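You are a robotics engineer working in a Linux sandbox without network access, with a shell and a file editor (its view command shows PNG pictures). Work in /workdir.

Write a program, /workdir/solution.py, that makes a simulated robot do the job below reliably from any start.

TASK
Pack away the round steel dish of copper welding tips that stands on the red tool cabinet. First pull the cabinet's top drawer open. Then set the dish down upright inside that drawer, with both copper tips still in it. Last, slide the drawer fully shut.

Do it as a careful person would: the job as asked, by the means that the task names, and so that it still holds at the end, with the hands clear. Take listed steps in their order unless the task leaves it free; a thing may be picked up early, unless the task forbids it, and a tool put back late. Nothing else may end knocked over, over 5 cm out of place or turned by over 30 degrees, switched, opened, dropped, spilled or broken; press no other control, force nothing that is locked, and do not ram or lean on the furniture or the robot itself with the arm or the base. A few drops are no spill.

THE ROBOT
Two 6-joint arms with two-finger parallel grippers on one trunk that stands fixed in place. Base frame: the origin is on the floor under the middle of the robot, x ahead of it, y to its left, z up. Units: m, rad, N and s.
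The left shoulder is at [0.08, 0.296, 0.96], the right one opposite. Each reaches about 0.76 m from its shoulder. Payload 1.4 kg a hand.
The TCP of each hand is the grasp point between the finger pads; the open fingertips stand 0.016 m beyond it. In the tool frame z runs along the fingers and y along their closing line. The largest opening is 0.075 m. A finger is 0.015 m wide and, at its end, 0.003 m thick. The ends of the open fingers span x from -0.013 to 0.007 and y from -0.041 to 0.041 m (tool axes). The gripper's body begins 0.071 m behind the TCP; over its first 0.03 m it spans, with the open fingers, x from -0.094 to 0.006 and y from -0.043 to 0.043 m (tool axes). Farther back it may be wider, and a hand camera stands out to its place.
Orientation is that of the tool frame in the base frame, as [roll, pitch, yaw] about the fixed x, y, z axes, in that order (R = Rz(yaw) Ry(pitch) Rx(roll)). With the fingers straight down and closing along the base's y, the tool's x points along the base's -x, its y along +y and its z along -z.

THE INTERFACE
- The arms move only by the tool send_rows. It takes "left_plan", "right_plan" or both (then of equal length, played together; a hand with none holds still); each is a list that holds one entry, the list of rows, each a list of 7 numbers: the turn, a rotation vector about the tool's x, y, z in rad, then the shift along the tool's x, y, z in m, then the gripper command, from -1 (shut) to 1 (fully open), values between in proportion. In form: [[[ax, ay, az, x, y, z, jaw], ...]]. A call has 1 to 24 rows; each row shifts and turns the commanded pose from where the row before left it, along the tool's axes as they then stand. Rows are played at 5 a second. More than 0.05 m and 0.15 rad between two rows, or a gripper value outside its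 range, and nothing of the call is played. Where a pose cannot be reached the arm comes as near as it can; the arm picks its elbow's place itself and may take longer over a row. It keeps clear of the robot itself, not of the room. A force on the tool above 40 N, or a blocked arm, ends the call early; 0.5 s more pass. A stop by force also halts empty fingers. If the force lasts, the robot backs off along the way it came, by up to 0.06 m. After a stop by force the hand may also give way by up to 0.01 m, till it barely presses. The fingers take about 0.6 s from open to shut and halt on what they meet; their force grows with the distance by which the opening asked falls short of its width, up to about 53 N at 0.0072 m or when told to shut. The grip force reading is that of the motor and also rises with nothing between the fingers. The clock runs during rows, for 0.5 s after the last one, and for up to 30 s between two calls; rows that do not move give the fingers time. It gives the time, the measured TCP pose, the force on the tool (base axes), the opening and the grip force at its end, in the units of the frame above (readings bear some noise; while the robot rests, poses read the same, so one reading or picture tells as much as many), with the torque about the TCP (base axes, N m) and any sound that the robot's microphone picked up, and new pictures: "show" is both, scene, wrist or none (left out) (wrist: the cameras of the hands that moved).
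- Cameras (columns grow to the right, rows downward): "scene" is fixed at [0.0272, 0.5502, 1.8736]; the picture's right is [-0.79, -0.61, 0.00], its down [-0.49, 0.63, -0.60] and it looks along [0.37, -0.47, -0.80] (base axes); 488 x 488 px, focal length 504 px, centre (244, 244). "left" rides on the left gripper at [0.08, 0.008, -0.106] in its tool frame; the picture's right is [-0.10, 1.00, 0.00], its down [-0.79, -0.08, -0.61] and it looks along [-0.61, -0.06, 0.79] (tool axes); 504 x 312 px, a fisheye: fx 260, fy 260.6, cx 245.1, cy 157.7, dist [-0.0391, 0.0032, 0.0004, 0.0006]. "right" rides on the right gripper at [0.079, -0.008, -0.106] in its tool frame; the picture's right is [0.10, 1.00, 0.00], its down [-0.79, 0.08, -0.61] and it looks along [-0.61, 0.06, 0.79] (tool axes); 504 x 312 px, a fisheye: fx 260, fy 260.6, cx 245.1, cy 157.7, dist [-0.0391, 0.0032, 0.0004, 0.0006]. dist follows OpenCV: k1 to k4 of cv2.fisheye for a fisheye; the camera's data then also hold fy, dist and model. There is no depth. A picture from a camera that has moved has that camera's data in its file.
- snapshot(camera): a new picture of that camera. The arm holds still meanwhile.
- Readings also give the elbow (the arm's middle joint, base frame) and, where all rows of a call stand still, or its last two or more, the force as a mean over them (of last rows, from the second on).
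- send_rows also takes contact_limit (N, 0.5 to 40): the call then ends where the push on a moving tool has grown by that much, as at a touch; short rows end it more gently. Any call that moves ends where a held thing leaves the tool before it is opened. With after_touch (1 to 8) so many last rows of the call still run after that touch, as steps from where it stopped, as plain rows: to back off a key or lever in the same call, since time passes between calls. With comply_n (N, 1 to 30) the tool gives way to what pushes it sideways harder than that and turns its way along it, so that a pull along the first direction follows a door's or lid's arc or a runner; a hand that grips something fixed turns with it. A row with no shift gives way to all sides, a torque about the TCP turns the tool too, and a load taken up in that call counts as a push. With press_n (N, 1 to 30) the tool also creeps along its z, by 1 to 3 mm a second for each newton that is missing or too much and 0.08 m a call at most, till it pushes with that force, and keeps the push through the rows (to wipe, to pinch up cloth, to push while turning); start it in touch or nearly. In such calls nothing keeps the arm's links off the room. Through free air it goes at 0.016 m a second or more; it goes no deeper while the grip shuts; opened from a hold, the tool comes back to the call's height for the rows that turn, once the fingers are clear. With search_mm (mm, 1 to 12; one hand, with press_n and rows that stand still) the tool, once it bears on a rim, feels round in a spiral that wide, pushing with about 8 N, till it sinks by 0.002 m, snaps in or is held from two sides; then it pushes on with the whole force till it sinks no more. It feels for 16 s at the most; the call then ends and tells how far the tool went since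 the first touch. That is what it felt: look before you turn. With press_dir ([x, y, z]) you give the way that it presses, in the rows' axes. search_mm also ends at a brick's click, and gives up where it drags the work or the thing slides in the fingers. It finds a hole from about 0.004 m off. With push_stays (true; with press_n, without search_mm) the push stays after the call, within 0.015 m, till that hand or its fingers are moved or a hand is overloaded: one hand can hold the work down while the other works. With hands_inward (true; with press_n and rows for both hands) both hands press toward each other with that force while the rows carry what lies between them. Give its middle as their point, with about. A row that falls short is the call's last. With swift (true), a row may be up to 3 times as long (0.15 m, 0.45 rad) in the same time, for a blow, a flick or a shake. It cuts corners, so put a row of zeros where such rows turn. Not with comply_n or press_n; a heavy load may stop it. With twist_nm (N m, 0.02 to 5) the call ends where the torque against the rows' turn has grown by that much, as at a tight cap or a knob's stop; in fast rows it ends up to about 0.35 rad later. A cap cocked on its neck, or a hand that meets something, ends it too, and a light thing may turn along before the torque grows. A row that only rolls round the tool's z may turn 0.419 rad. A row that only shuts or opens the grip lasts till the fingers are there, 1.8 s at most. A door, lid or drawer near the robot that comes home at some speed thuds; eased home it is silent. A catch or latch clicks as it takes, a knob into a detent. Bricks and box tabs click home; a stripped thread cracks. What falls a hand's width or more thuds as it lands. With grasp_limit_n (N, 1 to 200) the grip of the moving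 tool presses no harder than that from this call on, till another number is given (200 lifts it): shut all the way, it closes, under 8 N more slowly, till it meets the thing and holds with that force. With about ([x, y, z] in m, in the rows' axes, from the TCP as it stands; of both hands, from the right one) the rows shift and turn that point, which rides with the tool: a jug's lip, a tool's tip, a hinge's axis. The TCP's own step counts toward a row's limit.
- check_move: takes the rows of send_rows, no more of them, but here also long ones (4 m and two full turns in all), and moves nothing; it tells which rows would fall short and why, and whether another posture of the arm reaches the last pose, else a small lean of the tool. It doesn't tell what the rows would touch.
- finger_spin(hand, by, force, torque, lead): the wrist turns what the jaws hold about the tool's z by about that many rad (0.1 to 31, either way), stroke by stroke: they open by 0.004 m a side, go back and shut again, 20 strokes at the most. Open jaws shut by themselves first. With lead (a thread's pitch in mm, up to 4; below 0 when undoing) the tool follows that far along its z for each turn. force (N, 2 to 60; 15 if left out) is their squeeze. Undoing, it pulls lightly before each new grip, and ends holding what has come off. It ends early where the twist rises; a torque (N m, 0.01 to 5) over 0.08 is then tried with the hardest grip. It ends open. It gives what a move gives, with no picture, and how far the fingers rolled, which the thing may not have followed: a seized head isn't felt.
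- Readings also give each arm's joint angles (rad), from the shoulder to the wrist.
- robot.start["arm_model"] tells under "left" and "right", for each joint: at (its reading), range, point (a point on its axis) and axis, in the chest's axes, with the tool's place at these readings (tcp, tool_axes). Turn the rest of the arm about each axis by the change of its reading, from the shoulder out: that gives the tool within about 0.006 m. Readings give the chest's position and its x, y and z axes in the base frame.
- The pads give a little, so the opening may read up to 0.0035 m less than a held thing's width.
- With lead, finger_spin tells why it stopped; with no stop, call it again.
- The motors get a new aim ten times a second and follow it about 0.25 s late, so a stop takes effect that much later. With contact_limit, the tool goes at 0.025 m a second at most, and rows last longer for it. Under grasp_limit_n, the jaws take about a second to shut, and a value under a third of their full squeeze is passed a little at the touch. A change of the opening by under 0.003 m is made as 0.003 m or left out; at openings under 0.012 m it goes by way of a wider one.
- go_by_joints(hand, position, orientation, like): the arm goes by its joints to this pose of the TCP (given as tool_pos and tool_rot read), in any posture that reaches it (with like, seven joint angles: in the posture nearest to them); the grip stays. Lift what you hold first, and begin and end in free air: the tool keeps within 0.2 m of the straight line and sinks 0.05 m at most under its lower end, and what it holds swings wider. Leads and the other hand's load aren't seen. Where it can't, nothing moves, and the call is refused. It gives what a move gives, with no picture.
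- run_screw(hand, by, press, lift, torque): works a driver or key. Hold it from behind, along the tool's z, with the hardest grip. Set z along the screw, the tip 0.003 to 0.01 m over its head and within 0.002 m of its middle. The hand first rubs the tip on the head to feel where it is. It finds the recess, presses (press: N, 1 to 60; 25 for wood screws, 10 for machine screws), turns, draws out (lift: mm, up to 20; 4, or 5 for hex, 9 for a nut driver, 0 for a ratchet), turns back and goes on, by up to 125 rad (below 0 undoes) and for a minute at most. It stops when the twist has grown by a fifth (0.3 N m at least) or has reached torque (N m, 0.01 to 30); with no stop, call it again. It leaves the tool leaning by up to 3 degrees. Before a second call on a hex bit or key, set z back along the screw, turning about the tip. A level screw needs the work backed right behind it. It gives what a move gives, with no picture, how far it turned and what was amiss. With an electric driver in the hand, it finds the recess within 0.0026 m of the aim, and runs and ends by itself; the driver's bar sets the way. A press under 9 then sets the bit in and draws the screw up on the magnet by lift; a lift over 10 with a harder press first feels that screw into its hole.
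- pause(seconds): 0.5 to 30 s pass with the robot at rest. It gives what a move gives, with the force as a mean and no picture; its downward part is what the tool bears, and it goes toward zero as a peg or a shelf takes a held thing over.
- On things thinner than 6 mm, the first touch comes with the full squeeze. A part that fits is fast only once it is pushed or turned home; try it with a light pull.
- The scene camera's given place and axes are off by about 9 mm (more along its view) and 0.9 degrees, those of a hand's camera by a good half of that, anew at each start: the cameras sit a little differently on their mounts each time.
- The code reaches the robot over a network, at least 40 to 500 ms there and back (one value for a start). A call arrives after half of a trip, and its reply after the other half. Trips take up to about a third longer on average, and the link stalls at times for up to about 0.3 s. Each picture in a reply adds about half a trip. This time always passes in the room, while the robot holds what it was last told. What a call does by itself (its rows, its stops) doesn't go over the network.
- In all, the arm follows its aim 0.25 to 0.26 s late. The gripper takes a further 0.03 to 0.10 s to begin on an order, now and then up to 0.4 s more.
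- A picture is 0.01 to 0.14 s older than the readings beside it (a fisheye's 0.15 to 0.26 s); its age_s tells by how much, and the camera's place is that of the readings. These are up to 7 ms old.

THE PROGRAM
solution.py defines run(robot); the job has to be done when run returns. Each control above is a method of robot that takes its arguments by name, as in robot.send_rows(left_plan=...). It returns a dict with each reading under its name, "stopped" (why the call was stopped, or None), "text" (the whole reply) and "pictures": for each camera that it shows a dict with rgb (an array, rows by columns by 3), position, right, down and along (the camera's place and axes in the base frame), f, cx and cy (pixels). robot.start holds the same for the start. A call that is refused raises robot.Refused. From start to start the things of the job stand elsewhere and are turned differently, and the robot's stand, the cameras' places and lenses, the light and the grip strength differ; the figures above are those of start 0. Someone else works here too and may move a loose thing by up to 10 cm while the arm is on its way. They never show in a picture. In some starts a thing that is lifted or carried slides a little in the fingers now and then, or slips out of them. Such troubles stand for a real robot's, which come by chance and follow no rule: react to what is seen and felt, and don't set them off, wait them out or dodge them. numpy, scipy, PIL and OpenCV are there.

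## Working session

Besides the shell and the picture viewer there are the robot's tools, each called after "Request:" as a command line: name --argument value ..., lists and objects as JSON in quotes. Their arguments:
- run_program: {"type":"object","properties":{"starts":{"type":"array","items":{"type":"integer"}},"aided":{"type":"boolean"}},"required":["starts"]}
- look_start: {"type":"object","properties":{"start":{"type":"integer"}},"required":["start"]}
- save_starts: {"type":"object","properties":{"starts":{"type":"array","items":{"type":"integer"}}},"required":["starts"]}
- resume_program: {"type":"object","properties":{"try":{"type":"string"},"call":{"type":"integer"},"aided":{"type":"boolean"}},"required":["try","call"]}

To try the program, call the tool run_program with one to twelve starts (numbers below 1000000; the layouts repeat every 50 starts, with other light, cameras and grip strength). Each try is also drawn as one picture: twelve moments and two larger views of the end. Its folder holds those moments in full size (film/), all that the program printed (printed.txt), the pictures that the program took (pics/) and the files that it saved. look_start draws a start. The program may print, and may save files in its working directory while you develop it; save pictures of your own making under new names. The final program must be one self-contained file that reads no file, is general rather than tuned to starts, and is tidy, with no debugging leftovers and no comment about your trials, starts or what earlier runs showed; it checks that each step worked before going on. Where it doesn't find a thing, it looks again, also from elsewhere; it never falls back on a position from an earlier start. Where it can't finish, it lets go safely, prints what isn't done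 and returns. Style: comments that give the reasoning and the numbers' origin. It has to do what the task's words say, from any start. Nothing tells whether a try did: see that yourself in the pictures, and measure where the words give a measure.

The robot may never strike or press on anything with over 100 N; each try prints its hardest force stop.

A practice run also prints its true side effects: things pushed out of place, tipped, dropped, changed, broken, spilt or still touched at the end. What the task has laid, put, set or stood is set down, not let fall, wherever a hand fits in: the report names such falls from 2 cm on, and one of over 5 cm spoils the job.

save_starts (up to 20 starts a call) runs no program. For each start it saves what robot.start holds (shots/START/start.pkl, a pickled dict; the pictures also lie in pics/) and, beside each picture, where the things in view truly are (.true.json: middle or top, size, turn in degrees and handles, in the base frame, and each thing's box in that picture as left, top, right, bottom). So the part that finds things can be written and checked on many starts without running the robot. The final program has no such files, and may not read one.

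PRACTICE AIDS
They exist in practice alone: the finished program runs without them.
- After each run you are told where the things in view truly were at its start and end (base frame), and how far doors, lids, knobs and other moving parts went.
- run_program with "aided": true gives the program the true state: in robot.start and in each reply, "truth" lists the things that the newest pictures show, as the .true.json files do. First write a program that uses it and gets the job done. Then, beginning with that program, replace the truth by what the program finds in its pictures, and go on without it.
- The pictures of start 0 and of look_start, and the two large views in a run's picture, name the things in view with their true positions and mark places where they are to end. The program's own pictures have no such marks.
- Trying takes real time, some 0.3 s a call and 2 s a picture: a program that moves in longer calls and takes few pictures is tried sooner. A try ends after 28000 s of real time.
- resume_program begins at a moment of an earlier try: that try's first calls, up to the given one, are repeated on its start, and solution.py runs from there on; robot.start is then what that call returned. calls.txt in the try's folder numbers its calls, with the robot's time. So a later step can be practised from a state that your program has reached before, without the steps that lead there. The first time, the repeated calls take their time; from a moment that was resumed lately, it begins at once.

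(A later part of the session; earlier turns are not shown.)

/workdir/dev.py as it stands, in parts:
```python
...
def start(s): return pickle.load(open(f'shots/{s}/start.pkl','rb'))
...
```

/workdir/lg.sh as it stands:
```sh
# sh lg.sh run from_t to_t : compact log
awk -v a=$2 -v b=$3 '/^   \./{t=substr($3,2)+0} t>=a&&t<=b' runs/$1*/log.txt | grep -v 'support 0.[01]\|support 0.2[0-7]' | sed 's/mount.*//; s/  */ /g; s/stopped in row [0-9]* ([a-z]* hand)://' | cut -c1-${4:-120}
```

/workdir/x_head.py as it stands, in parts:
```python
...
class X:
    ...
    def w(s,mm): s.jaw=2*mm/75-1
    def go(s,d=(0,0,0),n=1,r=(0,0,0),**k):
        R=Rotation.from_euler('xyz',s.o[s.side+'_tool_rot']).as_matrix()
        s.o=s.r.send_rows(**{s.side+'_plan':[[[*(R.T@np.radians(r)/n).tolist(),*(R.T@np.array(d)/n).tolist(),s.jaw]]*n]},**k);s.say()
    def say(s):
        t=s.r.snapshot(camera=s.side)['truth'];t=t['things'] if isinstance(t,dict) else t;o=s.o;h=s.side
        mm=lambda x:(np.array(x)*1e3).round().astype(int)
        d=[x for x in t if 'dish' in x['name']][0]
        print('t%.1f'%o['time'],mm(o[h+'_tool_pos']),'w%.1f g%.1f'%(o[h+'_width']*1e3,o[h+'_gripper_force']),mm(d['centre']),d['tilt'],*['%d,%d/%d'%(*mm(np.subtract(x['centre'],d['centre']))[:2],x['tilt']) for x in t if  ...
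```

```bash
cd /workdir && sh lg.sh 069_start523 48 115 130 | head -120; cat src/p9_debug.py | head -90
```

```text
 . l t48 d [ 10 -14 -22] at [ 77 -32 991] F [-1 1 0] w28.4 g0 x-0.0 sl 21 
 . l t50 d [0 0 0] at [ 77 -32 990] F [-1 3 0] w12.9 g2 x1.1 sl 20 
 . l t51 d [0 0 0] at [ 77 -32 990] F [-3 5 -1] w12.9 g3 x0.1 sl 20 
 . l t52 d [0 0 0] at [ 76 -31 989] F [ 4 -5 5] w13.2 g4 x0.1 sl 39 
 . l t54 d [-1 2 29] at [ 76 -30 991] F [ 2 -3 -4] w13.5 g5 x0.1 sl 41 
 . l t54 d [0 1 8] at [ 71 -25 992] F [0 0 0] w13.9 g7 x0.1 sl 43 
 . l t55 d [0 0 7] at [ 71 -21 992] F [ 0 -2 -6] w9.6 g18 x0.3 sl 43 
 . l t56 d [0 0 7] at [ 72 -21 1006] F [-1 1 0] w13.9 g0 x0.4 sl 43 [' the held thing left the tool; the commanded pose is now the
 . l t60 d [-11 128 -6] at [ 63 103 999] F [ 4 -4 2] w13.9 g0 x0.1 sl 74 
 . l t62 d [ 0 0 -15] at [ 63 103 991] F [-2 3 -2] w13.9 g0 x-0.0 sl 75 
 . l t63 d [ 0 0 -4] at [ 63 103 992] F [0 0 1] w13.9 g0 x0.1 sl 75 
 . l t64 d [ 0 0 -4] at [ 63 103 988] F [0 0 3] w13.9 g0 x0.1 sl 75 
 . l t64 d [ 0 0 -4] at [ 63 103 983] F [ 3 -3 3] w13.9 g0 x-0.0 sl 75 
 . l t65 d [0 0 0] at [ 63 103 983] F [1 0 2] w27.7 g0 x0.3 sl 75 
 . l t67 d [-19 31 74] at [ 43 134 1042] F [ 0 -1 -3] w27.7 g0 x0.1 sl 76 
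 . l t68 d [ 0 0 15] at [ 44 133 1058] F [ 0 -1 -3] w27.7 g0 x0.1 sl 76 
 . l t69 d [0 0 0] at [ 44 133 1061] F [ 2 -3 2] w74.9 g0 x0.4 sl 76 
 . l t70 d [0 0 0] at [ 44 133 1061] F [ 2 -3 1] w74.9 g0 x0.1 sl 76 
locate #10 left True 147 rot [ 1.5 1.9 -0.9] pos [ 9 -3 -7] 
fit_dish #10 [113 -91 960] tilt [-0.6 0.9] support 0.42
fit_dish #10 [104 -82 965] tilt [-0.4 0.2] support 0.42
tips#10:0
plan_pick ('left', 'r65.0 z28.6 az127 flare36.0 twist-5.7 slant4.2 roll1', 'DRAG[-18 136]')
 . l t75 d [ 10 -140 0] at [ 54 -6 1073] F [-7 11 -7] w74.9 g0 x0.2 sl 15 
 . l t76 d [0 0 0] at [ 54 -7 1074] F [-4 6 -4] w74.9 g0 x0.1 sl 14 
locate #11 left True 157 rot [ 2.1 1.6 -0.6] pos [ 9 -1 -5] 
fit_dish #11 [113 -87 961] tilt [-0.7 1. ] support 0.60
fit_dish #11 [109 -86 964] tilt [-0.4 0.1] support 0.62
tips#11:2
plan_pick ('left', 'r65.0 z28.6 az127 flare36.0 twist-5.7 slant4.2 roll1', 'DRAG[-18 137]')
 . l t80 d [ 2 0 -12] at [ 55 -5 1055] F [-5 8 -6] w74.9 g0 x0.2 sl 19 
 . l t81 d [0 0 0] at [ 55 -5 1056] F [-2 3 -2] w74.9 g0 x-0.0 sl 18 
locate #12 left True 149 rot [ 2.6 1.2 -0.5] pos [ 6 -4 -4] 
fit_dish #12 [110 -88 964] tilt [-0.8 -0.2] support 0.62
fit_dish #12 [109 -88 964] tilt [-0.8 -0.3] support 0.63
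tips#12:2
 . l t84 d [0 0 0] at [ 53 -8 1061] F [-3 5 -3] w28.4 g0 x0.4 sl 17 
 . l t85 d [ 7 -11 -41] at [ 60 -21 1015] F [0 0 1] w28.4 g0 x0.1 sl 33 
 . l t86 d [0 2 5] at [ 61 -19 1014] F [-1 2 -2] w28.4 g0 x-0.0 sl 33 
 . l t87 d [-1 1 6] at [ 60 -19 1022] F [ 6 -10 4] w28.4 g0 x0.1 sl 34 
 . l t88 d [0 0 0] at [ 60 -19 1022] F [ 3 -6 2] w28.4 g0 x0.1 sl 34 
locate #13 left True 136 rot [ 2.2 1.2 -0.8] pos [ 7 -7 -9] 
fit_dish #13 [110 -91 961] tilt [-0.5 -0.2] support 0.56
fit_dish #13 [110 -91 961] tilt [-0.5 -0.2] support 0.56
tips#13:1
 . l t90 d [0 0 0] at [ 61 -21 1017] F [ 2 -5 1] w28.4 g0 x0.2 sl 34 
 . l t92 d [ 10 -18 -27] at [ 71 -37 1001] F [-3 5 0] w28.4 g0 x0.1 sl 29 
 . l t92 d [ 1 -3 -12] at [ 72 -40 991] F [-2 4 -2] w28.4 g0 x-0.0 sl 27 
 . l t94 d [0 0 0] at [ 72 -40 986] F [-3 5 1] w13.9 g3 x1.1 sl 26 
 . l t96 d [0 0 0] at [ 71 -41 986] F [0 0 0] w13.9 g2 x1.0 sl 26 
 . l t98 d [0 0 0] at [ 70 -41 986] F [ 5 -7 5] w14.2 g4 x0.1 sl 45 
 . l t99 d [-1 2 29] at [ 69 -36 988] F [ 4 -6 -1] w14.5 g6 x-0.0 sl 48 
 . l t100 d [0 0 8] at [ 67 -34 989] F [ 1 -1 -5] w14.2 g5 x0.1 sl 47 
 . l t100 d [0 0 7] at [ 66 -31 992] F [ 4 -5 -1] w14.9 g7 x0.1 sl 48 
 . l t104 d [-12 127 5] at [ 51 99 992] F [ 4 -5 -2] w14.9 g8 x0.1 sl 63 
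 . l t106 d [ 0 0 -10] at [ 51 99 993] F [ 0 1 -2] w14.9 g6 x0.1 sl 63 
 . l t107 d [ 0 0 -4] at [ 51 99 992] F [-1 2 -2] w14.5 g6 x0.2 sl 63 [' the held thing left the tool; the commanded pose is now t
 . l t107 d [ 0 0 -4] at [ 49 100 988] F [ 2 -2 2] w13.5 g1 x0.1 sl 64 
 . l t108 d [ 0 0 -4] at [ 50 99 986] F [0 1 1] w13.9 g2 x0.1 sl 64 
 . l t109 d [ 0 0 -4] at [ 49 98 985] F [ 2 -1 5] w13.9 g3 x-0.0 sl 64 
 . l t110 d [ 0 0 -4] at [ 50 98 984] F [ 2 -2 4] w14.2 g4 x0.1 sl 63 
 . l t110 d [ 0 0 -4] at [ 50 98 984] F [ 0 -1 4] w14.2 g4 x0.1 sl 64 
 . l t111 d [ 0 0 -4] at [ 49 97 983] F [ 1 -1 6] w14.5 g5 x-0.0 sl 64 
 . l t113 d [0 0 0] at [ 49 97 984] F [ 0 -1 0] w28.1 g0 x0.7 sl 64 
 . l t114 d [-18 33 74] at [ 33 128 1036] F [ 1 -3 -3] w28.1 g0 x0.1 sl 65 
 . l t115 d [-2 2 22] at [ 32 131 1057] F [-4 2 -5] w28.1 g0 x0.1 sl 65 


# ======== debug tail (development only) ========
import time as _tm, pickle as _pk, functools as _ft
np.set_printoptions(precision=1, suppress=True, linewidth=220)
_V=[]
def _mm(x): return np.round(np.asarray(x)*1e3).astype(int)
def _wrap(owner,name,after):
    f=getattr(owner,name) if owner else globals()[name]
    @_ft.wraps(f)
    def g(*a,**k):
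        r=f(*a,**k);after(r,*a,**k);return r
    if owner: setattr(owner,name,g)
    else: globals()[name]=g
def _play(r,a,path,**k):
    print('   . %s t%.0f'%(a.side[0],a.reply['time']),'d',_mm((path[-1]-path[0])[:3,3]),'at',_mm(a.tool[:3,3]),'F',np.round(a.force).astype(int),'w%.1f g%.0f'%(a.opening*1e3,a.reply[a.side+'_gripper_force']),'x%.1f'%a.reply['xs'],'sl',_mm(slack(a.joints(a.tool))),[l.replace(" hand out of reach, approached as far as the arm can"," SHORT")[:110] for l in a.reply['text'].split('\n') if not l.startswith(('left_','right_','left j','right j','chest','time','stops so'))] or '')
_wrap(Arm,'play',_play)
def _vi(r,v,p): v.n=len(_V);v.pic=p;v.fits=[];v.op=None;v.truth=_T[0];_V.append(v)
_T=[None]
_wrap(View,'__init__',_vi)
def _fc(r,v,op,*a): v.op=op;v.agree=r
_wrap(None,'fit_to_cabinet',_fc)
def _sn(v,a): v.side=a.side;v.mount=a.mount;v.read=a.read;v.pose0=v.pose;v.opening=a.opening;v.err=a.error
_wrap(Arm,'snapshot',_sn)
_wrap(Arm,'locate',lambda r,a,v,op,*x,**k:print('locate #%d'%v.n,a.side,r,v.agree,'rot',np.degrees(a.error[:3]),'pos',_mm(a.error[3:]),'mount',(a.mount-a.given_mount)[:3,3]*1e3))
def _fd(r,v,g,*a,**k): v.fits.append(r);print('fit_dish #%d'%v.n,_mm(r[0][:3,3]),'tilt',np.degrees(r[0][:2,2]),'support %.2f'%r[1])
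_wrap(None,'fit_dish',_fd)
def _gs(g):
    o=unit(g[:3,3]*[1,1,0]);y=g[:3,1]*np.sign(g[:3,1]@o);t=np.cross(UP,o)
    return 'r%.1f z%.1f az%.0f flare%.1f twist%.1f slant%.1f roll%d'%(g[:3,3]@o*1e3,g[2,3]*1e3,np.degrees(np.arctan2(o[1],o[0])),-np.degrees(np.arcsin(y[2])),np.degrees(np.arcsin(y@t)),np.degrees(np.arcsin(g[:3,2]@t)),np.sign(g[:3,1]@o))
_wrap(Job,'plan_pick',lambda r,*a,**k:print('plan_pick',r and (r[0].side,_gs(r[1]),'' if r.drag is None else 'DRAG%s'%_mm(r.drag[:2]))))
_wrap(Job,'watch_grip',lambda r,j,*a,**k:print('held',_gs(j.grip) if r else 'NOTHING'))
def _so(r,a,*x,**k):
    if _T[0] and k.get('grasp_limit_n') in (2,46): a.robot.snapshot(camera=a.side)
_wrap(Arm,'set_opening',_so)
def _li(r,a,h):
    if _T[0]: a.robot.snapshot(camera=a.side)
_wrap(Arm,'lift',_li)
def _td(r,a,h):
    if _T[0]: _T[0]=['x'];print('RELEASE');a.robot.snapshot(camera=a.side)
_wrap(Job,'touch_down',_td);Job.touch_down=staticmethod(Job.touch_down)
_wrap(Job,'plan_pull',lambda r,j,g:print('plan_pull',g,r[0].side,_mm(r[1][:3,3]),'z',r[1][:3,2]*100,'y',r[1][2,1].round()))
_wrap(Job,'slide_drawer',lambda r,j,*g,**k:print('slid',g,r,round(j.room.opened,4)))
_wrap(None,'seen_opening',lambda r,v:print('seen_opening #%d %.3f'%(v.n,r)))
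_wrap(None,'count_tips',lambda r,v,d:print('tips#%d:%d'%(v.n,r)))
_run=run
class _Spy:
    def __init__(s,r): s.r=r;s.start=r.start;s.Refused=r.Refused;s.C=None;s.tr(r.start)
    def __getattr__(s,n): return getattr(s.r,n)
    def snapshot(s,**k): o=s.r.snapshot(**k);s.tr(o);return o
    t=c=0
    def send_rows(s,**k):
        c=_tm.process_time()-s.c;o=s.r.send_rows(**k);n=len((k.get('left_plan') or k['right_plan'])[0])
        o['xs']=o['time']-s.t-c-.2*n-.5;s.t=o['time'];s.c=_tm.process_time();return o
    def tr(s,o):
        t=o.get('truth')
        if not t: return
        t=t['things'] if isinstance(t,dict) else t;out=[]
        for x in t:
            if x['name']=='top tool cabinet drawer':
                out.append('open %.4f'%x['now'])
                if s.C is None: a=unit(-np.array(x['axis']));s.C=pose(np.c_[a,np.cross(UP,a),UP],np.array(x['handles'][0])*[1,1,0])
        for x in t:
            if x['name'] in('steel parts dish','new contact tip'): out.append('%s %s %s'%(x['name'][-4:],_mm(transform(inverse(s.C),[x['centre']])[0]),x['tilt']))
        if out!=_T[0]: print('TRUTH',*out)
        _T[0]=out
def run(robot):
    import builtins;f=open('log.txt','w')
    def p(*a):
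        builtins.print(*a,file=f,flush=True)
        if str(a[0]).startswith(('Done','Not','Could')): builtins.print(*a)
    globals()['print']=p
    try: _run(_Spy(robot))
    finally: _pk.dump([{k:(x.astype(np.uint8) if k=='usable' else x) for k,x in v.__dict__.items() if k!='rgb'} for v in _V],open('views.pkl','wb'))
```

```bash
cd /workdir && sh lg.sh 069_start514 64 140 130 | grep -v 'fit_dish\|locate' | head -90; cat tips.py; ls runs/069_start514*; cat runs/069_start514*/calls.txt | sed -n 50,66p | cut -c1-220
```

```text
 . l t64 d [0 0 0] at [ 75 59 983] F [-1 4 -1] w14.3 g4 x1.1 sl 18 
 . l t65 d [0 0 0] at [ 75 59 983] F [-2 3 -1] w14.3 g4 x0.3 sl 18 
 . l t67 d [0 0 0] at [ 74 61 983] F [ 6 -10 5] w14.6 g7 x0.5 sl 37 
 . l t68 d [-1 2 29] at [ 73 61 984] F [ 4 -6 -1] w14.6 g6 x0.3 sl 39 
 . l t70 d [0 1 9] at [ 72 64 985] F [ 5 -8 0] w14.9 g7 x0.4 sl 40 
 . l t71 d [0 0 8] at [ 70 66 985] F [ 1 -2 0] w14.9 g8 x0.4 sl 40 
 . l t72 d [0 0 8] at [ 68 69 987] F [ 8 -13 -1] w14.9 g8 x0.3 sl 40 
 . l t75 d [-8 39 6] at [ 60 101 1012] F [-1 0 0] w15.2 g0 x1.3 sl 59 [' the held thing left the tool; the commanded pose is now t
 . l t76 d [ 0 0 -34] at [ 60 100 1012] F [ 0 -1 1] w15.2 g0 x-0.7 sl 59 [' the held thing left the tool; the commanded pose is no
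 . l t77 d [ 0 0 -14] at [ 60 100 1003] F [-1 0 2] w15.2 g0 x0.4 sl 59 
 . l t78 d [ 0 0 -10] at [ 60 101 996] F [ 0 -1 2] w15.2 g0 x0.3 sl 59 
 . l t80 d [ 0 0 -6] at [ 59 101 990] F [ 0 -1 2] w15.2 g0 x0.4 sl 59 
 . l t81 d [ 0 0 -4] at [ 60 101 986] F [ 0 -2 2] w15.2 g0 x0.4 sl 59 
 . l t82 d [ 0 0 -4] at [ 59 101 982] F [0 0 2] w15.2 g0 x0.4 sl 59 
 . l t83 d [ 0 0 -4] at [ 60 101 978] F [0 0 2] w15.2 g0 x0.3 sl 59 
 . l t84 d [0 0 0] at [ 60 100 980] F [0 0 1] w28.2 g0 x0.6 sl 59 
 . l t87 d [-24 43 76] at [ 37 139 1043] F [ 1 -3 0] w28.2 g0 x0.4 sl 59 
 . l t88 d [-1 3 13] at [ 36 142 1057] F [ 4 -6 2] w28.2 g0 x0.4 sl 58 
 . l t89 d [0 0 0] at [ 36 143 1056] F [ 0 -2 0] w75.0 g0 x0.5 sl 58 
 . l t90 d [0 0 0] at [ 36 143 1056] F [ 1 -2 0] w75.0 g0 x0.3 sl 58 
tips#10:1
plan_pick ('left', 'r64.5 z28.4 az120 flare42.0 twist5.3 slant-4.8 roll-1', 'DRAG[-15 30]')
 . l t95 d [ 16 -31 4] at [ 53 117 1065] F [-3 6 -4] w75.0 g0 x0.9 sl 19 
 . l t96 d [0 0 0] at [ 54 117 1066] F [-3 5 -4] w75.0 g0 x0.4 sl 19 
tips#11:2
plan_pick ('left', 'r64.5 z28.4 az120 flare42.0 twist5.3 slant-4.8 roll-1', 'DRAG[-15 33]')
 . l t100 d [-1 -6 -5] at [ 52 111 1066] F [-4 8 -5] w75.0 g0 x0.7 sl 15 
 . l t102 d [0 0 0] at [ 52 110 1066] F [-4 6 -3] w75.0 g0 x0.4 sl 15 
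tips#12:2
 . l t105 d [0 0 0] at [ 53 109 1066] F [-3 7 -3] w27.9 g0 x1.2 sl 15 
 . l t107 d [ 10 -15 -54] at [ 62 95 1015] F [-3 6 -1] w27.9 g0 x0.3 sl 26 
 . l t108 d [0 0 0] at [ 62 94 1015] F [0 1 1] w27.9 g0 x0.4 sl 26 
tips#13:2
 . l t111 d [0 0 0] at [ 61 94 1017] F [1 0 1] w27.9 g0 x0.7 sl 26 
 . l t113 d [ 15 -19 -30] at [ 76 76 982] F [-8 12 -4] w27.9 g0 x0.4 sl 20 
 . l t114 d [ 0 -1 4] at [ 75 74 987] F [-6 9 -3] w27.9 g0 x0.4 sl 18 
 . l t116 d [0 0 0] at [ 76 74 985] F [-2 3 0] w15.5 g3 x1.1 sl 19 
 . l t117 d [0 0 0] at [ 76 74 985] F [-3 4 -1] w15.5 g3 x0.3 sl 19 
 . l t119 d [0 0 0] at [ 77 75 984] F [ 4 -7 5] w15.8 g5 x0.3 sl 37 
 . l t121 d [-1 2 29] at [ 77 77 986] F [-1 2 -2] w15.8 g5 x0.5 sl 39 
 . l t122 d [0 1 9] at [ 74 79 987] F [-2 3 -6] w15.8 g6 x0.3 sl 39 
 . l t123 d [0 0 8] at [ 71 82 989] F [ 7 -11 0] w16.1 g7 x0.5 sl 39 
 . l t124 d [0 0 6] at [ 69 84 991] F [ 8 -14 -1] w16.1 g8 x0.5 sl 40 
 . l t126 d [-8 23 4] at [ 58 108 990] F [ 4 -9 0] w16.4 g8 x0.4 sl 61 
 . l t128 d [ 0 0 -10] at [ 56 109 995] F [-8 12 -7] w16.4 g8 x0.5 sl 53 
 . l t129 d [ 0 0 -5] at [ 57 109 995] F [ 0 -1 -1] w16.4 g9 x0.3 sl 54 
 . l t130 d [ 0 0 -5] at [ 58 107 992] F [ 0 -2 0] w16.1 g7 x0.3 sl 55 
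 . l t132 d [ 0 0 -4] at [ 56 108 986] F [0 0 0] w14.9 g0 x0.7 sl 56 [' the held thing left the tool; the commanded pose is now th
 . l t132 d [ 0 0 -4] at [ 57 108 986] F [ 4 -8 4] w15.2 g0 x0.3 sl 56 
 . l t134 d [ 0 0 -4] at [ 57 107 985] F [ 4 -6 5] w15.2 g2 x0.4 sl 57 
 . l t135 d [ 0 0 -4] at [ 58 107 985] F [0 0 3] w15.2 g3 x0.3 sl 59 
 . l t136 d [ 0 0 -4] at [ 59 106 985] F [ 5 -8 5] w15.5 g4 x0.4 sl 60 
 . l t137 d [ 0 0 -4] at [ 59 105 985] F [ 3 -4 4] w15.5 g5 x0.3 sl 62 
 . l t138 d [ 0 0 -4] at [ 60 104 984] F [ 1 -3 5] w15.5 g4 x0.4 sl 62 
 . l t140 d [0 0 0] at [ 60 103 986] F [1 0 0] w27.6 g0 x1.0 sl 62 
# true dish tilt and tip movement within the dish, from aided logs
import sys,glob,re,numpy as np
for d in sorted(glob.glob('runs/%03d_*'%int(sys.argv[1]))):
    o=[];t='';last=None
    for l in open(d+'/log.txt'):
        if l.startswith('   .'): t=l.split()[2]+re.search(r' (w\S+) ',l)[1]
        if l.startswith('TRUTH') and l.count(' tip ')==2:
            m=re.findall(r'\[([^\]]*)\] (\d+)',l);P=[np.array(a.split(),float) for a,_ in m];T=[int(b) for _,b in m]
            r=sorted(int(np.linalg.norm((p-P[0])[:2]).round()) for p in P[1:]);s='z%d/%d°(%d,%d)%s'%(P[0][2],T[0],*r,'ROLL' if max(T[1:])>T[0]+25 else '')
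            if s!=last: o.append(t+':'+s)
            last=s
    print(d[5:],*o)
calls.txt
film
film.png
log.txt
pics
printed.txt
solution.py
views.pkl
50 89.9 s send_rows
51 90.2 s snapshot
52 95.0 s send_rows
53 96.1 s send_rows
54 96.4 s snapshot
55 100.4 s send_rows
56 101.5 s send_rows
57 101.8 s snapshot
58 104.9 s send_rows
59 107.3 s send_rows
60 108.4 s send_rows
61 108.7 s snapshot
62 111.4 s send_rows
63 113.3 s send_rows
64 114.4 s send_rows
65 116.2 s send_rows
66 117.2 s send_rows
```

```bash
cd /workdir && awk '$2>46 && $2<58' runs/069_start523*/calls.txt; cat x_head.py | head -60; echo ------; cat x_cyc.py | head -40; for d in runs/06[5-9]_*; do grep -l DRAG $d/log.txt >/dev/null && echo $d $(awk '/DRAG/{f=1} f&&/ \. /{for(i=1;i<=NF;i++) if($i~/^w[0-9]/){w=substr($i,2)+0; if(w<26&&w>7.5) printf "%s/%s%s ",substr($i,2),substr($(i+1),2),($0~/left the tool/?"L":"")}}' $d/log.txt | cut -c1-170); done
```

```text
26 46.8 s send_rows
27 48.1 s send_rows
28 49.9 s send_rows
29 50.7 s send_rows
30 52.3 s send_rows
31 53.5 s send_rows
32 54.3 s send_rows
33 55.3 s send_rows
34 56.4 s send_rows
import numpy as np
from scipy.spatial.transform import Rotation
class X:
    def __init__(s,robot,side='left'): s.r=robot;s.o=robot.start;s.side=side;s.jaw=-1
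    def w(s,mm): s.jaw=2*mm/75-1
    def go(s,d=(0,0,0),n=1,r=(0,0,0),**k):
        R=Rotation.from_euler('xyz',s.o[s.side+'_tool_rot']).as_matrix()
        s.o=s.r.send_rows(**{s.side+'_plan':[[[*(R.T@np.radians(r)/n).tolist(),*(R.T@np.array(d)/n).tolist(),s.jaw]]*n]},**k);s.say()
    def say(s):
        t=s.r.snapshot(camera=s.side)['truth'];t=t['things'] if isinstance(t,dict) else t;o=s.o;h=s.side
        mm=lambda x:(np.array(x)*1e3).round().astype(int)
        d=[x for x in t if 'dish' in x['name']][0]
        print('t%.1f'%o['time'],mm(o[h+'_tool_pos']),'w%.1f g%.1f'%(o[h+'_width']*1e3,o[h+'_gripper_force']),mm(d['centre']),d['tilt'],*['%d,%d/%d'%(*mm(np.subtract(x['centre'],d['centre']))[:2],x['tilt']) for x in t if 'tip' in x['name']],(o['stopped'] or '')[28:60])
------
import numpy as np
from scipy.spatial.transform import Rotation
class X:
    def __init__(s,robot,side='left'): s.r=robot;s.o=robot.start;s.side=side;s.jaw=-1;s.out=[];s.tips=None
    def w(s,mm): s.jaw=2*mm/75-1
    @property
    def width(s): return s.o[s.side+'_width']*1e3
    @property
    def pos(s): return np.array(s.o[s.side+'_tool_pos'])
    def go(s,d=(0,0,0),n=1,r=(0,0,0),tag=None,**k):
        R=Rotation.from_euler('xyz',s.o[s.side+'_tool_rot']).as_matrix();t0=s.o['time']
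        s.o=s.r.send_rows(**{s.side+'_plan':[[[*(R.T@np.radians(r)/n).tolist(),*(R.T@np.array(d)/n).tolist(),s.jaw]]*n]},**k)
        t=s.r.snapshot(camera=s.side)['truth'];t=t['things'] if isinstance(t,dict) else t
        s.dish=d=[x for x in t if 'dish' in x['name']][0]
        tips=np.array(sorted(np.linalg.norm(np.subtract(x['centre'],d['centre'])) for x in t if 'tip' in x['name']))
        j=np.abs(tips-s.tips).max()*1e3 if s.tips is not None and len(tips)==len(s.tips) else 0;s.tips=tips
        x=s.o['time']-t0-.2*n-.85
        if tag or j>2.5: s.out.append('%s%.1f/g%.0f/%d°/z%.0f%s%s%s'%(tag or '',s.width,s.o[s.side+'_gripper_force'],d['tilt'],d['centre'][2]*1e3-981,'+%.1fs'%x if x>.3 else '',' LEFT' if s.o['stopped'] else '',' JOLT%.0f'%j if j>2.5 else ''))
    def flush(s,name): print(name,*s.out);s.out=[]
def cycle(x,name,ask,freeze,home,axis):
    x.w(28);x.go(grasp_limit_n=200)
    for i in range(3):
        if np.linalg.norm(home()-x.pos)>.003: x.go(home()-x.pos,2)
    x.w(ask);x.go(tag='c',grasp_limit_n=2)
    freeze(x)
    x.go(r=5*np.array(axis),n=5,tag='l')
    for dz in (.03,.01,.01): x.go((0,0,dz),3,tag='u')
    x.go((0,0,-.05),8,r=-5*np.array(axis),tag='d')
    x.flush(name)
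def fr(dw,lim):
    def f(x):
        if dw is not None: x.w(x.width-dw)
        x.go(tag='f',**({'grasp_limit_n':lim} if lim else {}))
    return f
runs/066_start1 21.7/5 21.7/5 21.7/5 21.6/5 21.6/4 21.7/5 21.8/6 22.0/6 22.0/7 22.0/7 21.8/6 21.8/6 21.8/6 22.0/6 22.0/7 21.8/6 8.4/7 10.7/23 10.2/36 10.1/36 10.0/35 10.0/35 10.0/36 10.0
runs/067_start36 17.0/4 17.0/4 17.0/5 17.3/6 17.4/6 17.4/7 17.8/8 17.8/8 16.2/0L 16.2/0 16.5/2 16.6/2 16.8/4 17.0/5 25.9/54 25.8/54
runs/067_start9 19.1/6 19.1/6 19.4/6 19.4/7 19.7/8 19.7/9 19.7/9 19.7/8 19.7/9 19.7/10 19.7/9 19.7/9 19.7/10 19.7/9 19.7/9 19.7/9 19.7/9 19.7/9 8.1/25 7.8/42
runs/068_start500 16.0/4 16.0/4 16.3/5 16.5/6 16.8/9 16.8/8 16.8/9 16.8/9 16.8/8 16.8/8 16.8/9 16.8/9 16.8/8 16.8/9 16.8/8 16.8/8 16.8/8
runs/068_start501 22.7/2 22.7/2 23.0/3 23.0/3 22.7/2 22.5/2 23.0/4 23.4/7 23.0/3L 23.0/3 23.0/4 23.0/4 23.1/5 23.2/5 23.2/5 23.2/5 12.0/6 11.3/42 10.9/39 10.4/36 10.4/35 10.4/36 10.4/36 9.
runs/068_start502 16.5/5 16.5/5 16.8/6 16.8/6 16.8/7 17.1/8 17.1/8 17.1/8 17.1/8 17.1/8 17.1/9 17.1/9 17.1/9 17.1/8 17.1/8 17.1/9 17.1/8 17.1/8 25.8/55
runs/068_start504 19.6/5 19.4/5 19.4/5 19.8/7 19.8/7 19.9/7 19.9/8 19.9/8 19.9/8 19.9/8 19.9/8 19.9/8 19.9/8 19.9/8 19.9/8 19.9/8 19.9/8 19.9/8 25.6/59
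runs/068_start509 18.9/4 18.9/4 19.2/6 19.2/6 19.2/7 19.2/8 19.6/8 19.6/8 19.6/9 19.6/8 19.6/8 19.6/8 19.6/8 19.6/8 19.2/8 19.6/8 19.6/8 19.6/8 19.6/8 25.9/57
runs/069_start513 18.9/3 18.9/3 19.4/5 19.4/4 19.4/6 19.6/6 19.6/6 19.6/7 18.9/3 19.1/4L 25.7/56
runs/069_start514 14.3/4 14.3/4 14.6/7 14.6/6 14.9/7 14.9/8 14.9/8 15.2/0L 15.2/0L 15.2/0 15.2/0 15.2/0 15.2/0 15.2/0 15.2/0 15.5/3 15.5/3 15.8/5 15.8/5 15.8/6 16.1/7 16.1/8 16.4/8 16.4/8
runs/069_start517 16.4/6 16.4/6 16.5/6 16.5/6 16.6/7 16.6/7 16.6/7 16.6/8 16.8/8 16.8/8 16.8/8 16.8/8 16.8/8 16.8/8 16.8/8 16.8/8 16.8/8 16.8/8 16.8/8 8.1/31 7.9/46 7.8/46 7.8/47 7.8/46 7.
runs/069_start519 16.7/4 16.7/4 16.7/5 16.7/6 17.1/7 17.1/6 17.5/8 17.5/8 17.5/8 17.5/8 16.0/0L 16.0/0 16.3/2 16.3/2 25.8/52 25.8/52
runs/069_start523 12.9/2 12.9/3 13.2/4 13.5/5 13.9/7 9.6/18 13.9/0L 13.9/0 13.9/0 13.9/0 13.9/0 13.9/0 13.9/3 13.9/2 14.2/4 14.5/6 14.2/5 14.9/7 14.9/8 14.9/6 14.5/6L 13.5/1 13.9/2 13.9/3
```

```bash
cd /workdir && cat x_head.py > solution.py && cat >> solution.py <<'E'
def run(robot):
    x=X(robot);x.w(13.4);x.say()
    for i in range(3): x.go()
    for i in range(3): x.go((0,0,.007))
    for i in range(2): x.go()
E
```

```text
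(no output)
```

Request:
resume_program --try "069_start523" --call 32 --aided true

```text
start 523: the program ran to its end; ended at 62 s after 17 calls; force stops 0; side effects: tip dish is still touched; cabinet drawer6 is still touched; picture: runs/070_start523/film.png
truly, at the start (base frame, m): top tool cabinet drawer middle [0.673, 0.206, 0.872], slid to 0.0 (shut 0.0, open 0.375); steel parts dish middle [0.703, 0.103, 0.981], turned -45.0 degrees; sanding block middle [0.516, 0.332, 0.975], turned 45.0 degrees; new contact tip middle [0.689, 0.117, 0.977], turned -45.0 degrees; new contact tip middle [0.717, 0.089, 0.977], turned -45.0 degrees; second tool cabinet drawer middle [0.673, 0.206, 0.779], slid to 0.0 (shut 0.0, open 0.375); third tool cabinet drawer middle [0.673, 0.206, 0.685], slid to 0.0 (shut 0.0, open 0.375); vice handle middle [0.698, -0.603, 0.928], turned to 0.0 degrees (shut 0.0, open 8640.0); ink pad middle [0.936, 0.238, 0.966], turned -45.0 degrees
truly, at the end (base frame, m): top tool cabinet drawer middle [0.484, 0.017, 0.872], slid to 0.2673 (shut 0.0, open 0.375); steel parts dish middle [0.691, 0.11, 1.0], turned -43.0 degrees; top tool cabinet drawer inside top [0.547, 0.08, 0.852], turned -45.0 degrees; new contact tip middle [0.676, 0.123, 0.996], turned -43.0 degrees; new contact tip middle [0.705, 0.096, 0.996], turned -43.0 degrees; sanding block middle [0.516, 0.332, 0.975], turned 45.0 degrees; ink pad middle [0.936, 0.238, 0.966], turned -45.0 degrees; third tool cabinet drawer middle [0.673, 0.206, 0.685], slid to 0.0 (shut 0.0, open 0.375); rubber stamp middle [1.042, 0.16, 0.999], turned -45.0 degrees; fourth tool cabinet drawer middle [0.673, 0.206, 0.592], slid to 0.0 (shut 0.0, open 0.375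)
truly, parts that move: top tool cabinet drawer slides from 0 (shut) to 375 (open) mm: 0 at the start, 0 to 267.3 on the way, 267.3 at the end; second tool cabinet drawer slides from 0 (shut) to 375 (open) mm: 0 at the start, 0 to 0 on the way, 0 at the end; third tool cabinet drawer slides from 0 (shut) to 375 (open) mm: 0 at the start, 0 to 0 on the way, 0 at the end; vice handle turns from 0 (shut) to 8640 (open) degrees: 0 at the start, 0 to 0 on the way, 0 at the end; fourth tool cabinet drawer slides from 0 (shut) to 375 (open) mm: 0 at the start, 0 to 0 on the way, 0 at the end
t54.3 [ 630  122 1000] w13.9 g7.3 [698 106 981] 1 -15,14/1 14,-13/1 
t55.2 [ 630  123 1000] w13.9 g7.1 [698 106 981] 1 -15,14/1 14,-13/1 
t56.2 [ 630  123 1000] w13.9 g6.8 [698 106 981] 1 -15,14/1 14,-13/1 
t57.1 [ 630  123 1000] w13.9 g7.0 [698 106 981] 1 -15,14/1 14,-13/1 
t58.0 [ 626  125 1002] w13.9 g7.4 [694 108 982] 1 -15,14/1 14,-14/1 
t58.9 [ 624  126 1011] w13.9 g7.6 [692 109 990] 1 -15,14/1 14,-13/1 
t59.7 [ 623  125 1019] w13.9 g7.9 [691 110 999] 1 -15,13/1 14,-14/1 
t60.6 [ 624  126 1020] w13.9 g8.1 [691 110 999] 1 -15,13/1 14,-14/1 
t61.5 [ 624  126 1020] w13.9 g8.1 [ 691  110 1000] 1 -15,13/1 14,-14/1
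```

```bash
cd /workdir && cat x_head.py > solution.py && cat >> solution.py <<'E'
def run(robot):
    x=X(robot);x.w(13.4);print(robot.start['text'][:60], robot.start['left_width']);x.say()
    for i in range(3): x.go()
E
```

```text
(no output)
```

Request:
resume_program --try "069_start523" --call 33 --aided true

```text
start 523: the program ran to its end; ended at 58 s after 7 calls; force stops 0; side effects: tip was pushed out of place; tip was pushed out of place; cabinet drawer6 is still touched; picture: runs/071_start523/film.png
truly, at the start (base frame, m): top tool cabinet drawer middle [0.673, 0.206, 0.872], slid to 0.0 (shut 0.0, open 0.375); steel parts dish middle [0.703, 0.103, 0.981], turned -45.0 degrees; sanding block middle [0.516, 0.332, 0.975], turned 45.0 degrees; new contact tip middle [0.689, 0.117, 0.977], turned -45.0 degrees; new contact tip middle [0.717, 0.089, 0.977], turned -45.0 degrees; second tool cabinet drawer middle [0.673, 0.206, 0.779], slid to 0.0 (shut 0.0, open 0.375); third tool cabinet drawer middle [0.673, 0.206, 0.685], slid to 0.0 (shut 0.0, open 0.375); vice handle middle [0.698, -0.603, 0.928], turned to 0.0 degrees (shut 0.0, open 8640.0); ink pad middle [0.936, 0.238, 0.966], turned -45.0 degrees
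truly, at the end (base frame, m): top tool cabinet drawer middle [0.484, 0.017, 0.872], slid to 0.2672 (shut 0.0, open 0.375); steel parts dish middle [0.701, 0.106, 0.981], turned -43.0 degrees; top tool cabinet drawer inside top [0.547, 0.08, 0.852], turned -45.0 degrees; new contact tip middle [0.66, 0.123, 0.977], turned -54.0 degrees; new contact tip middle [0.657, 0.105, 0.977], turned -171.0 degrees; sanding block middle [0.516, 0.332, 0.975], turned 45.0 degrees; ink pad middle [0.936, 0.238, 0.966], turned -45.0 degrees; third tool cabinet drawer middle [0.673, 0.206, 0.685], slid to 0.0 (shut 0.0, open 0.375); rubber stamp middle [1.042, 0.16, 0.999], turned -45.0 degrees; fourth tool cabinet drawer middle [0.673, 0.206, 0.592], slid to 0.0 (shut 0.0, open 0.375)
truly, parts that move: top tool cabinet drawer slides from 0 (shut) to 375 (open) mm: 0 at the start, 0 to 267.2 on the way, 267.2 at the end; second tool cabinet drawer slides from 0 (shut) to 375 (open) mm: 0 at the start, 0 to 0 on the way, 0 at the end; third tool cabinet drawer slides from 0 (shut) to 375 (open) mm: 0 at the start, 0 to 0 on the way, 0 at the end; vice handle turns from 0 (shut) to 8640 (open) degrees: 0 at the start, 0 to 0 on the way, 0 at the end; fourth tool cabinet drawer slides from 0 (shut) to 375 (open) mm: 0 at the start, 0 to 0 on the way, 0 at the end
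time: 55.3
left_tool_pos: [0.6263, 0.1245, 0.9997]
left_tool 0.0096
t55.3 [ 626  124 1000] w9.6 g18.1 [ 693  109 1001] 19 -25,14/73 -6,-8/74 
t56.5 [ 627  125 1014] w13.9 g0.1 [701 106 981] 0 -41,17/60 -44,-1/120 : the held thing left the tool; 
t57.4 [ 627  125 1014] w13.9 g0.1 [701 106 981] 0 -41,17/60 -44,-1/120 
t58.3 [ 627  125 1014] w13.9 g0.1 [701 106 981] 0 -41,17/60 -44,-1/120
```

```bash
cd /workdir && cat x_head.py > solution.py && cat >> solution.py <<'E'
def run(robot):
    x=X(robot);x.w(13.4)
    x.go()
    x.say=lambda:print('%.1f/%.0f'%(x.o['left_width']*1e3,x.o['left_gripper_force']),end=' ')
    for i in range(60): x.go()
    X.say(x)
E
```

```text
(no output)
```

Request:
resume_program --try "069_start523" --call 32 --aided true

```text
start 523: the program ran to its end; ended at 102 s after 63 calls; force stops 0; side effects: tip dish is still touched; cabinet drawer6 is still touched; picture: runs/072_start523/film.png
truly, at the start (base frame, m): top tool cabinet drawer middle [0.673, 0.206, 0.872], slid to 0.0 (shut 0.0, open 0.375); steel parts dish middle [0.703, 0.103, 0.981], turned -45.0 degrees; sanding block middle [0.516, 0.332, 0.975], turned 45.0 degrees; new contact tip middle [0.689, 0.117, 0.977], turned -45.0 degrees; new contact tip middle [0.717, 0.089, 0.977], turned -45.0 degrees; second tool cabinet drawer middle [0.673, 0.206, 0.779], slid to 0.0 (shut 0.0, open 0.375); third tool cabinet drawer middle [0.673, 0.206, 0.685], slid to 0.0 (shut 0.0, open 0.375); vice handle middle [0.698, -0.603, 0.928], turned to 0.0 degrees (shut 0.0, open 8640.0); ink pad middle [0.936, 0.238, 0.966], turned -45.0 degrees
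truly, at the end (base frame, m): top tool cabinet drawer middle [0.483, 0.016, 0.872], slid to 0.2684 (shut 0.0, open 0.375); steel parts dish middle [0.696, 0.108, 0.981], turned -43.0 degrees; top tool cabinet drawer inside top [0.546, 0.08, 0.852], turned -45.0 degrees; new contact tip middle [0.681, 0.121, 0.978], turned -43.0 degrees; new contact tip middle [0.711, 0.094, 0.978], turned -43.0 degrees; sanding block middle [0.516, 0.332, 0.975], turned 45.0 degrees; third tool cabinet drawer middle [0.673, 0.206, 0.685], slid to 0.0 (shut 0.0, open 0.375); ink pad middle [0.936, 0.238, 0.966], turned -45.0 degrees; fourth tool cabinet drawer middle [0.673, 0.206, 0.592], slid to 0.0 (shut 0.0, open 0.375); rubber stamp middle [1.042, 0.16, 0.999], turned -45.0 degrees
truly, parts that move: top tool cabinet drawer slides from 0 (shut) to 375 (open) mm: 0 at the start, 0 to 268.4 on the way, 268.4 at the end; second tool cabinet drawer slides from 0 (shut) to 375 (open) mm: 0 at the start, 0 to 0 on the way, 0 at the end; third tool cabinet drawer slides from 0 (shut) to 375 (open) mm: 0 at the start, 0 to 0 on the way, 0 at the end; vice handle turns from 0 (shut) to 8640 (open) degrees: 0 at the start, 0 to 0 on the way, 0 at the end; fourth tool cabinet drawer slides from 0 (shut) to 375 (open) mm: 0 at the start, 0 to 0 on the way, 0 at the end
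t55.1 [ 630  123 1000] w13.9 g6.8 [698 106 981] 1 -15,14/1 14,-13/1 
13.9/7 13.9/7 13.9/7 13.9/7 13.9/7 13.9/7 13.9/7 13.9/7 13.9/7 13.9/7 13.9/7 13.9/8 13.9/7 13.9/7 13.9/7 13.9/8 13.9/7 13.9/7 13.9/7 13.9/7 13.9/7 13.9/7 13.9/7 13.9/7 13.9/7 13.9/7 13.9/7 13.9/8 13.9/7 13.9/7 13.9/7 13.9/7 13.9/7 13.9/7 13.9/8 13.9/7 13.9/6 13.9/7 13.9/8 13.9/7 13.9/8 13.9/7 13.9/7 13.9/7 13.9/7 13.9/7 13.9/8 13.9/7 13.9/8 13.9/7 13.9/7 13.9/7 13.9/7 13.9/7 13.9/7 13.9/8 13.9/7 13.9/8 13.9/8 13.9/7 t101.6 [ 628  124 1000] w13.9 g7.3 [696 108 981] 0 -15,13/0 15,-14/0
```

```bash
cd /workdir && cat x_head.py > solution.py && cat >> solution.py <<'E'
def run(robot):
    x=X(robot);x.w(13.4)
    for i in range(3): x.go((0,0,.007))
    for i in range(8): x.go((0.008,0.012,0),2)
E
sh lg.sh 069_start523 116 175 130 | grep -v 'fit_dish\|locate' | awk '/w[0-9]\.|w1[0-9]\.|held/' | head -40
```

```text
 . l t141 d [0 0 0] at [ 73 116 994] F [ 1 -1 1] w3.3 g20 x1.5 sl 47 
 . l t141 d [0 0 0] at [ 73 116 994] F [1 0 2] w3.3 g20 x-0.0 sl 47 
 . l t143 d [-5 5 50] at [ 64 128 1016] F [ 1 -1 -4] w3.3 g20 x0.1 sl 42 
 . l t144 d [-1 1 11] at [ 63 130 1029] F [ 2 -2 -2] w3.3 g21 x0.1 sl 42 
 . l t145 d [0 0 0] at [ 63 130 1029] F [ 2 -3 -3] w3.3 g21 x-0.0 sl 42 
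held r68.8 z33.6 az109 flare19.3 twist-4.4 slant-10.3 roll1
 . l t149 d [-155 -62 -1] at [ -87 73 1025] F [-2 6 -7] w3.3 g20 x0.3 sl 43 
 . l t150 d [0 0 0] at [ -88 73 1025] F [-1 2 -5] w3.3 g21 x0.1 sl 44 
held r70.0 z33.9 az109 flare19.4 twist-4.0 slant-10.2 roll1
 . l t152 d [ -5 -10 -58] at [-91 68 974] F [ 1 -4 0] w3.3 g21 x0.2 sl 64 
 . l t153 d [-1 3 -8] at [-92 68 968] F [ 0 1 -3] w3.3 g21 x0.1 sl 65 
 . l t154 d [0 0 0] at [-92 68 968] F [ 0 0 -1] w3.3 g21 x0.1 sl 65 
held r70.3 z34.4 az110 flare19.2 twist-4.2 slant-10.0 roll1
 . l t156 d [ -2 3 -60] at [-94 70 908] F [-1 0 -2] w3.3 g21 x0.2 sl 86 
 . l t157 d [0 0 0] at [-94 69 907] F [ 0 2 -2] w3.3 g21 x0.1 sl 86 
held r71.3 z37.6 az109 flare19.0 twist-6.9 slant-8.1 roll1
 . l t160 d [ 0 0 -11] at [-88 61 902] F [ 0 0 -1] w3.3 g21 x0.2 sl 86 
 . l t160 d [ 0 0 -6] at [-88 62 896] F [ 0 -1 -1] w3.3 g21 x0.1 sl 86 
 . l t161 d [ 0 0 -4] at [-88 62 892] F [ 0 0 -1] w3.3 g21 x0.1 sl 86 
 . l t162 d [ 0 0 -4] at [-88 61 889] F [ 1 -3 -2] w3.3 g21 x-0.0 sl 86 
 . l t163 d [ 0 0 -4] at [-87 60 888] F [ 2 -3 2] w3.3 g21 x0.1 sl 86 
 . l t164 d [ 0 0 -4] at [-87 60 887] F [ 1 -2 2] w3.3 g20 x0.1 sl 86 
 . l t164 d [ 0 0 -4] at [-87 60 887] F [ 1 -1 8] w3.3 g20 x0.1 sl 86 
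 . l t165 d [ 0 0 -4] at [-88 60 886] F [0 0 7] w3.3 g20 x0.1 sl 85 
```

Request:
resume_program --try "069_start523" --call 32 --aided true

```text
start 523: the program ran to its end; ended at 65 s after 22 calls; force stops 0; side effects: tip dish is still touched; cabinet drawer6 is still touched; picture: runs/073_start523/film.png
truly, at the start (base frame, m): top tool cabinet drawer middle [0.673, 0.206, 0.872], slid to 0.0 (shut 0.0, open 0.375); steel parts dish middle [0.703, 0.103, 0.981], turned -45.0 degrees; sanding block middle [0.516, 0.332, 0.975], turned 45.0 degrees; new contact tip middle [0.689, 0.117, 0.977], turned -45.0 degrees; new contact tip middle [0.717, 0.089, 0.977], turned -45.0 degrees; second tool cabinet drawer middle [0.673, 0.206, 0.779], slid to 0.0 (shut 0.0, open 0.375); third tool cabinet drawer middle [0.673, 0.206, 0.685], slid to 0.0 (shut 0.0, open 0.375); vice handle middle [0.698, -0.603, 0.928], turned to 0.0 degrees (shut 0.0, open 8640.0); ink pad middle [0.936, 0.238, 0.966], turned -45.0 degrees
truly, at the end (base frame, m): top tool cabinet drawer middle [0.484, 0.017, 0.872], slid to 0.2674 (shut 0.0, open 0.375); steel parts dish middle [0.738, 0.188, 0.983], turned -42.0 degrees; top tool cabinet drawer inside top [0.547, 0.08, 0.852], turned -45.0 degrees; new contact tip middle [0.722, 0.201, 0.98], turned -42.0 degrees; new contact tip middle [0.752, 0.174, 0.979], turned -42.0 degrees; sanding block middle [0.516, 0.332, 0.975], turned 45.0 degrees; ink pad middle [0.936, 0.238, 0.966], turned -45.0 degrees; third tool cabinet drawer middle [0.673, 0.206, 0.685], slid to 0.0 (shut 0.0, open 0.375); rubber stamp middle [1.042, 0.16, 0.999], turned -45.0 degrees; fourth tool cabinet drawer middle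 [0.673, 0.206, 0.592], slid to 0.0 (shut 0.0, open 0.375)
truly, parts that move: top tool cabinet drawer slides from 0 (shut) to 375 (open) mm: 0 at the start, 0 to 267.4 on the way, 267.4 at the end; second tool cabinet drawer slides from 0 (shut) to 375 (open) mm: 0 at the start, 0 to 0 on the way, 0 at the end; third tool cabinet drawer slides from 0 (shut) to 375 (open) mm: 0 at the start, 0 to 0 on the way, 0 at the end; vice handle turns from 0 (shut) to 8640 (open) degrees: 0 at the start, 0 to 0 on the way, 0 at the end; fourth tool cabinet drawer slides from 0 (shut) to 375 (open) mm: 0 at the start, 0 to 0 on the way, 0 at the end
t55.1 [ 626  125 1001] w13.9 g6.6 [694 107 981] 0 -15,14/0 14,-13/0 
t56.0 [ 624  126 1007] w13.9 g7.5 [691 109 986] 2 -15,13/2 14,-14/2 
t56.9 [ 624  126 1018] w13.9 g8.2 [691 109 997] 1 -15,14/1 14,-13/1 
t58.0 [ 632  140 1028] w13.9 g8.3 [ 700  123 1009] 1 -15,14/1 14,-13/1 
t59.1 [ 640  152 1026] w13.9 g7.8 [ 708  135 1007] 1 -15,13/1 14,-14/1 
t60.1 [ 648  163 1028] w13.9 g7.9 [ 716  146 1009] 1 -15,13/1 15,-13/1 
t61.2 [ 657  174 1028] w13.9 g8.5 [ 724  157 1009] 0 -14,13/0 15,-13/0 
t62.3 [ 666  186 1028] w13.9 g8.8 [ 733  169 1008] 0 -15,13/0 15,-13/0 
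t63.4 [ 673  199 1016] w14.2 g8.4 [734 182 991] 2 -15,14/2 15,-13/2 
t64.2 [ 672  199 1016] w14.2 g8.0 [734 182 991] 2 -15,14/2 15,-13/2 
t65.3 [ 675  205 1007] w13.9 g8.6 [738 188 986] 2 -15,13/2 14,-14/2
```

```bash
cd /workdir && cat x_head.py > solution.py && cat >> solution.py <<'E'
def run(robot):
    x=X(robot);x.jaw=float(np.clip(2 * (0.0129+0.0005) / 0.075 - 1, -1, 1))
    p=np.array(robot.start['left_tool_pos'])-[.06,.3,0];p[2]=0;p/=np.linalg.norm(p)
    ax=-np.cross([0,0,1],p)
    for i in range(3): x.go((0,0,.007),r=ax*.68)
    for i in range(2): x.go()
E
```

```text
(no output)
```

Request:
resume_program --try "069_start523" --call 32 --aided true

```text
start 523: the program ran to its end; ended at 59 s after 10 calls; force stops 0; side effects: tip dish is still touched; cabinet drawer6 is still touched; picture: runs/074_start523/film.png
truly, at the start (base frame, m): top tool cabinet drawer middle [0.673, 0.206, 0.872], slid to 0.0 (shut 0.0, open 0.375); steel parts dish middle [0.703, 0.103, 0.981], turned -45.0 degrees; sanding block middle [0.516, 0.332, 0.975], turned 45.0 degrees; new contact tip middle [0.689, 0.117, 0.977], turned -45.0 degrees; new contact tip middle [0.717, 0.089, 0.977], turned -45.0 degrees; second tool cabinet drawer middle [0.673, 0.206, 0.779], slid to 0.0 (shut 0.0, open 0.375); third tool cabinet drawer middle [0.673, 0.206, 0.685], slid to 0.0 (shut 0.0, open 0.375); vice handle middle [0.698, -0.603, 0.928], turned to 0.0 degrees (shut 0.0, open 8640.0); ink pad middle [0.936, 0.238, 0.966], turned -45.0 degrees
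truly, at the end (base frame, m): top tool cabinet drawer middle [0.484, 0.017, 0.872], slid to 0.2672 (shut 0.0, open 0.375); steel parts dish middle [0.692, 0.11, 0.985], turned -43.0 degrees; top tool cabinet drawer inside top [0.547, 0.081, 0.852], turned -45.0 degrees; new contact tip middle [0.678, 0.123, 0.982], turned -43.0 degrees; new contact tip middle [0.707, 0.096, 0.981], turned -43.0 degrees; sanding block middle [0.516, 0.332, 0.975], turned 45.0 degrees; third tool cabinet drawer middle [0.673, 0.206, 0.685], slid to 0.0 (shut 0.0, open 0.375); ink pad middle [0.936, 0.238, 0.966], turned -45.0 degrees; fourth tool cabinet drawer middle [0.673, 0.206, 0.592], slid to 0.0 (shut 0.0, open 0.375); rubber stamp middle [1.042, 0.16, 0.999], turned -45.0 degrees
truly, parts that move: top tool cabinet drawer slides from 0 (shut) to 375 (open) mm: 0 at the start, 0 to 267.2 on the way, 267.2 at the end; second tool cabinet drawer slides from 0 (shut) to 375 (open) mm: 0 at the start, 0 to 0 on the way, 0 at the end; third tool cabinet drawer slides from 0 (shut) to 375 (open) mm: 0 at the start, 0 to 0 on the way, 0 at the end; vice handle turns from 0 (shut) to 8640 (open) degrees: 0 at the start, 0 to 0 on the way, 0 at the end; fourth tool cabinet drawer slides from 0 (shut) to 375 (open) mm: 0 at the start, 0 to 0 on the way, 0 at the end
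t55.1 [ 628  124 1001] w13.9 g6.9 [696 108 981] 0 -15,13/0 14,-14/0 
t56.0 [ 627  126 1004] w13.9 g7.5 [694 108 984] 1 -15,14/1 14,-13/1 
t56.9 [ 625  127 1006] w13.9 g7.8 [692 110 985] 1 -14,13/1 15,-14/1 
t57.8 [ 625  127 1006] w13.9 g8.4 [692 110 985] 1 -14,13/1 15,-14/1 
t58.6 [ 625  127 1006] w13.9 g7.7 [692 110 985] 1 -14,13/1 15,-14/1
```

```bash
cd /workdir && cat x_head.py > solution.py && cat >> solution.py <<'E'
def run(robot):
    x=X(robot);x.jaw=float(np.clip(2 * (0.0129+0.0005) / 0.075 - 1, -1, 1))
    x.say=lambda:print('%.0f:%.1f/%.0f%s'%(x.o['left_tool_pos'][2]*1e3-1000,x.o['left_width']*1e3,x.o['left_gripper_force'],'L' if x.o['stopped'] else ''),end=' ')
    for k in range(5):
        for i in range(4): x.go((0,0,.004))
        x.go((0,.02,0),3);x.go((0,-.02,0),3)
        for i in range(2): x.go((0,0,-.012))
        x.go((0,0,.008))
        X.say(x)
E
```

```text
(no output)
```

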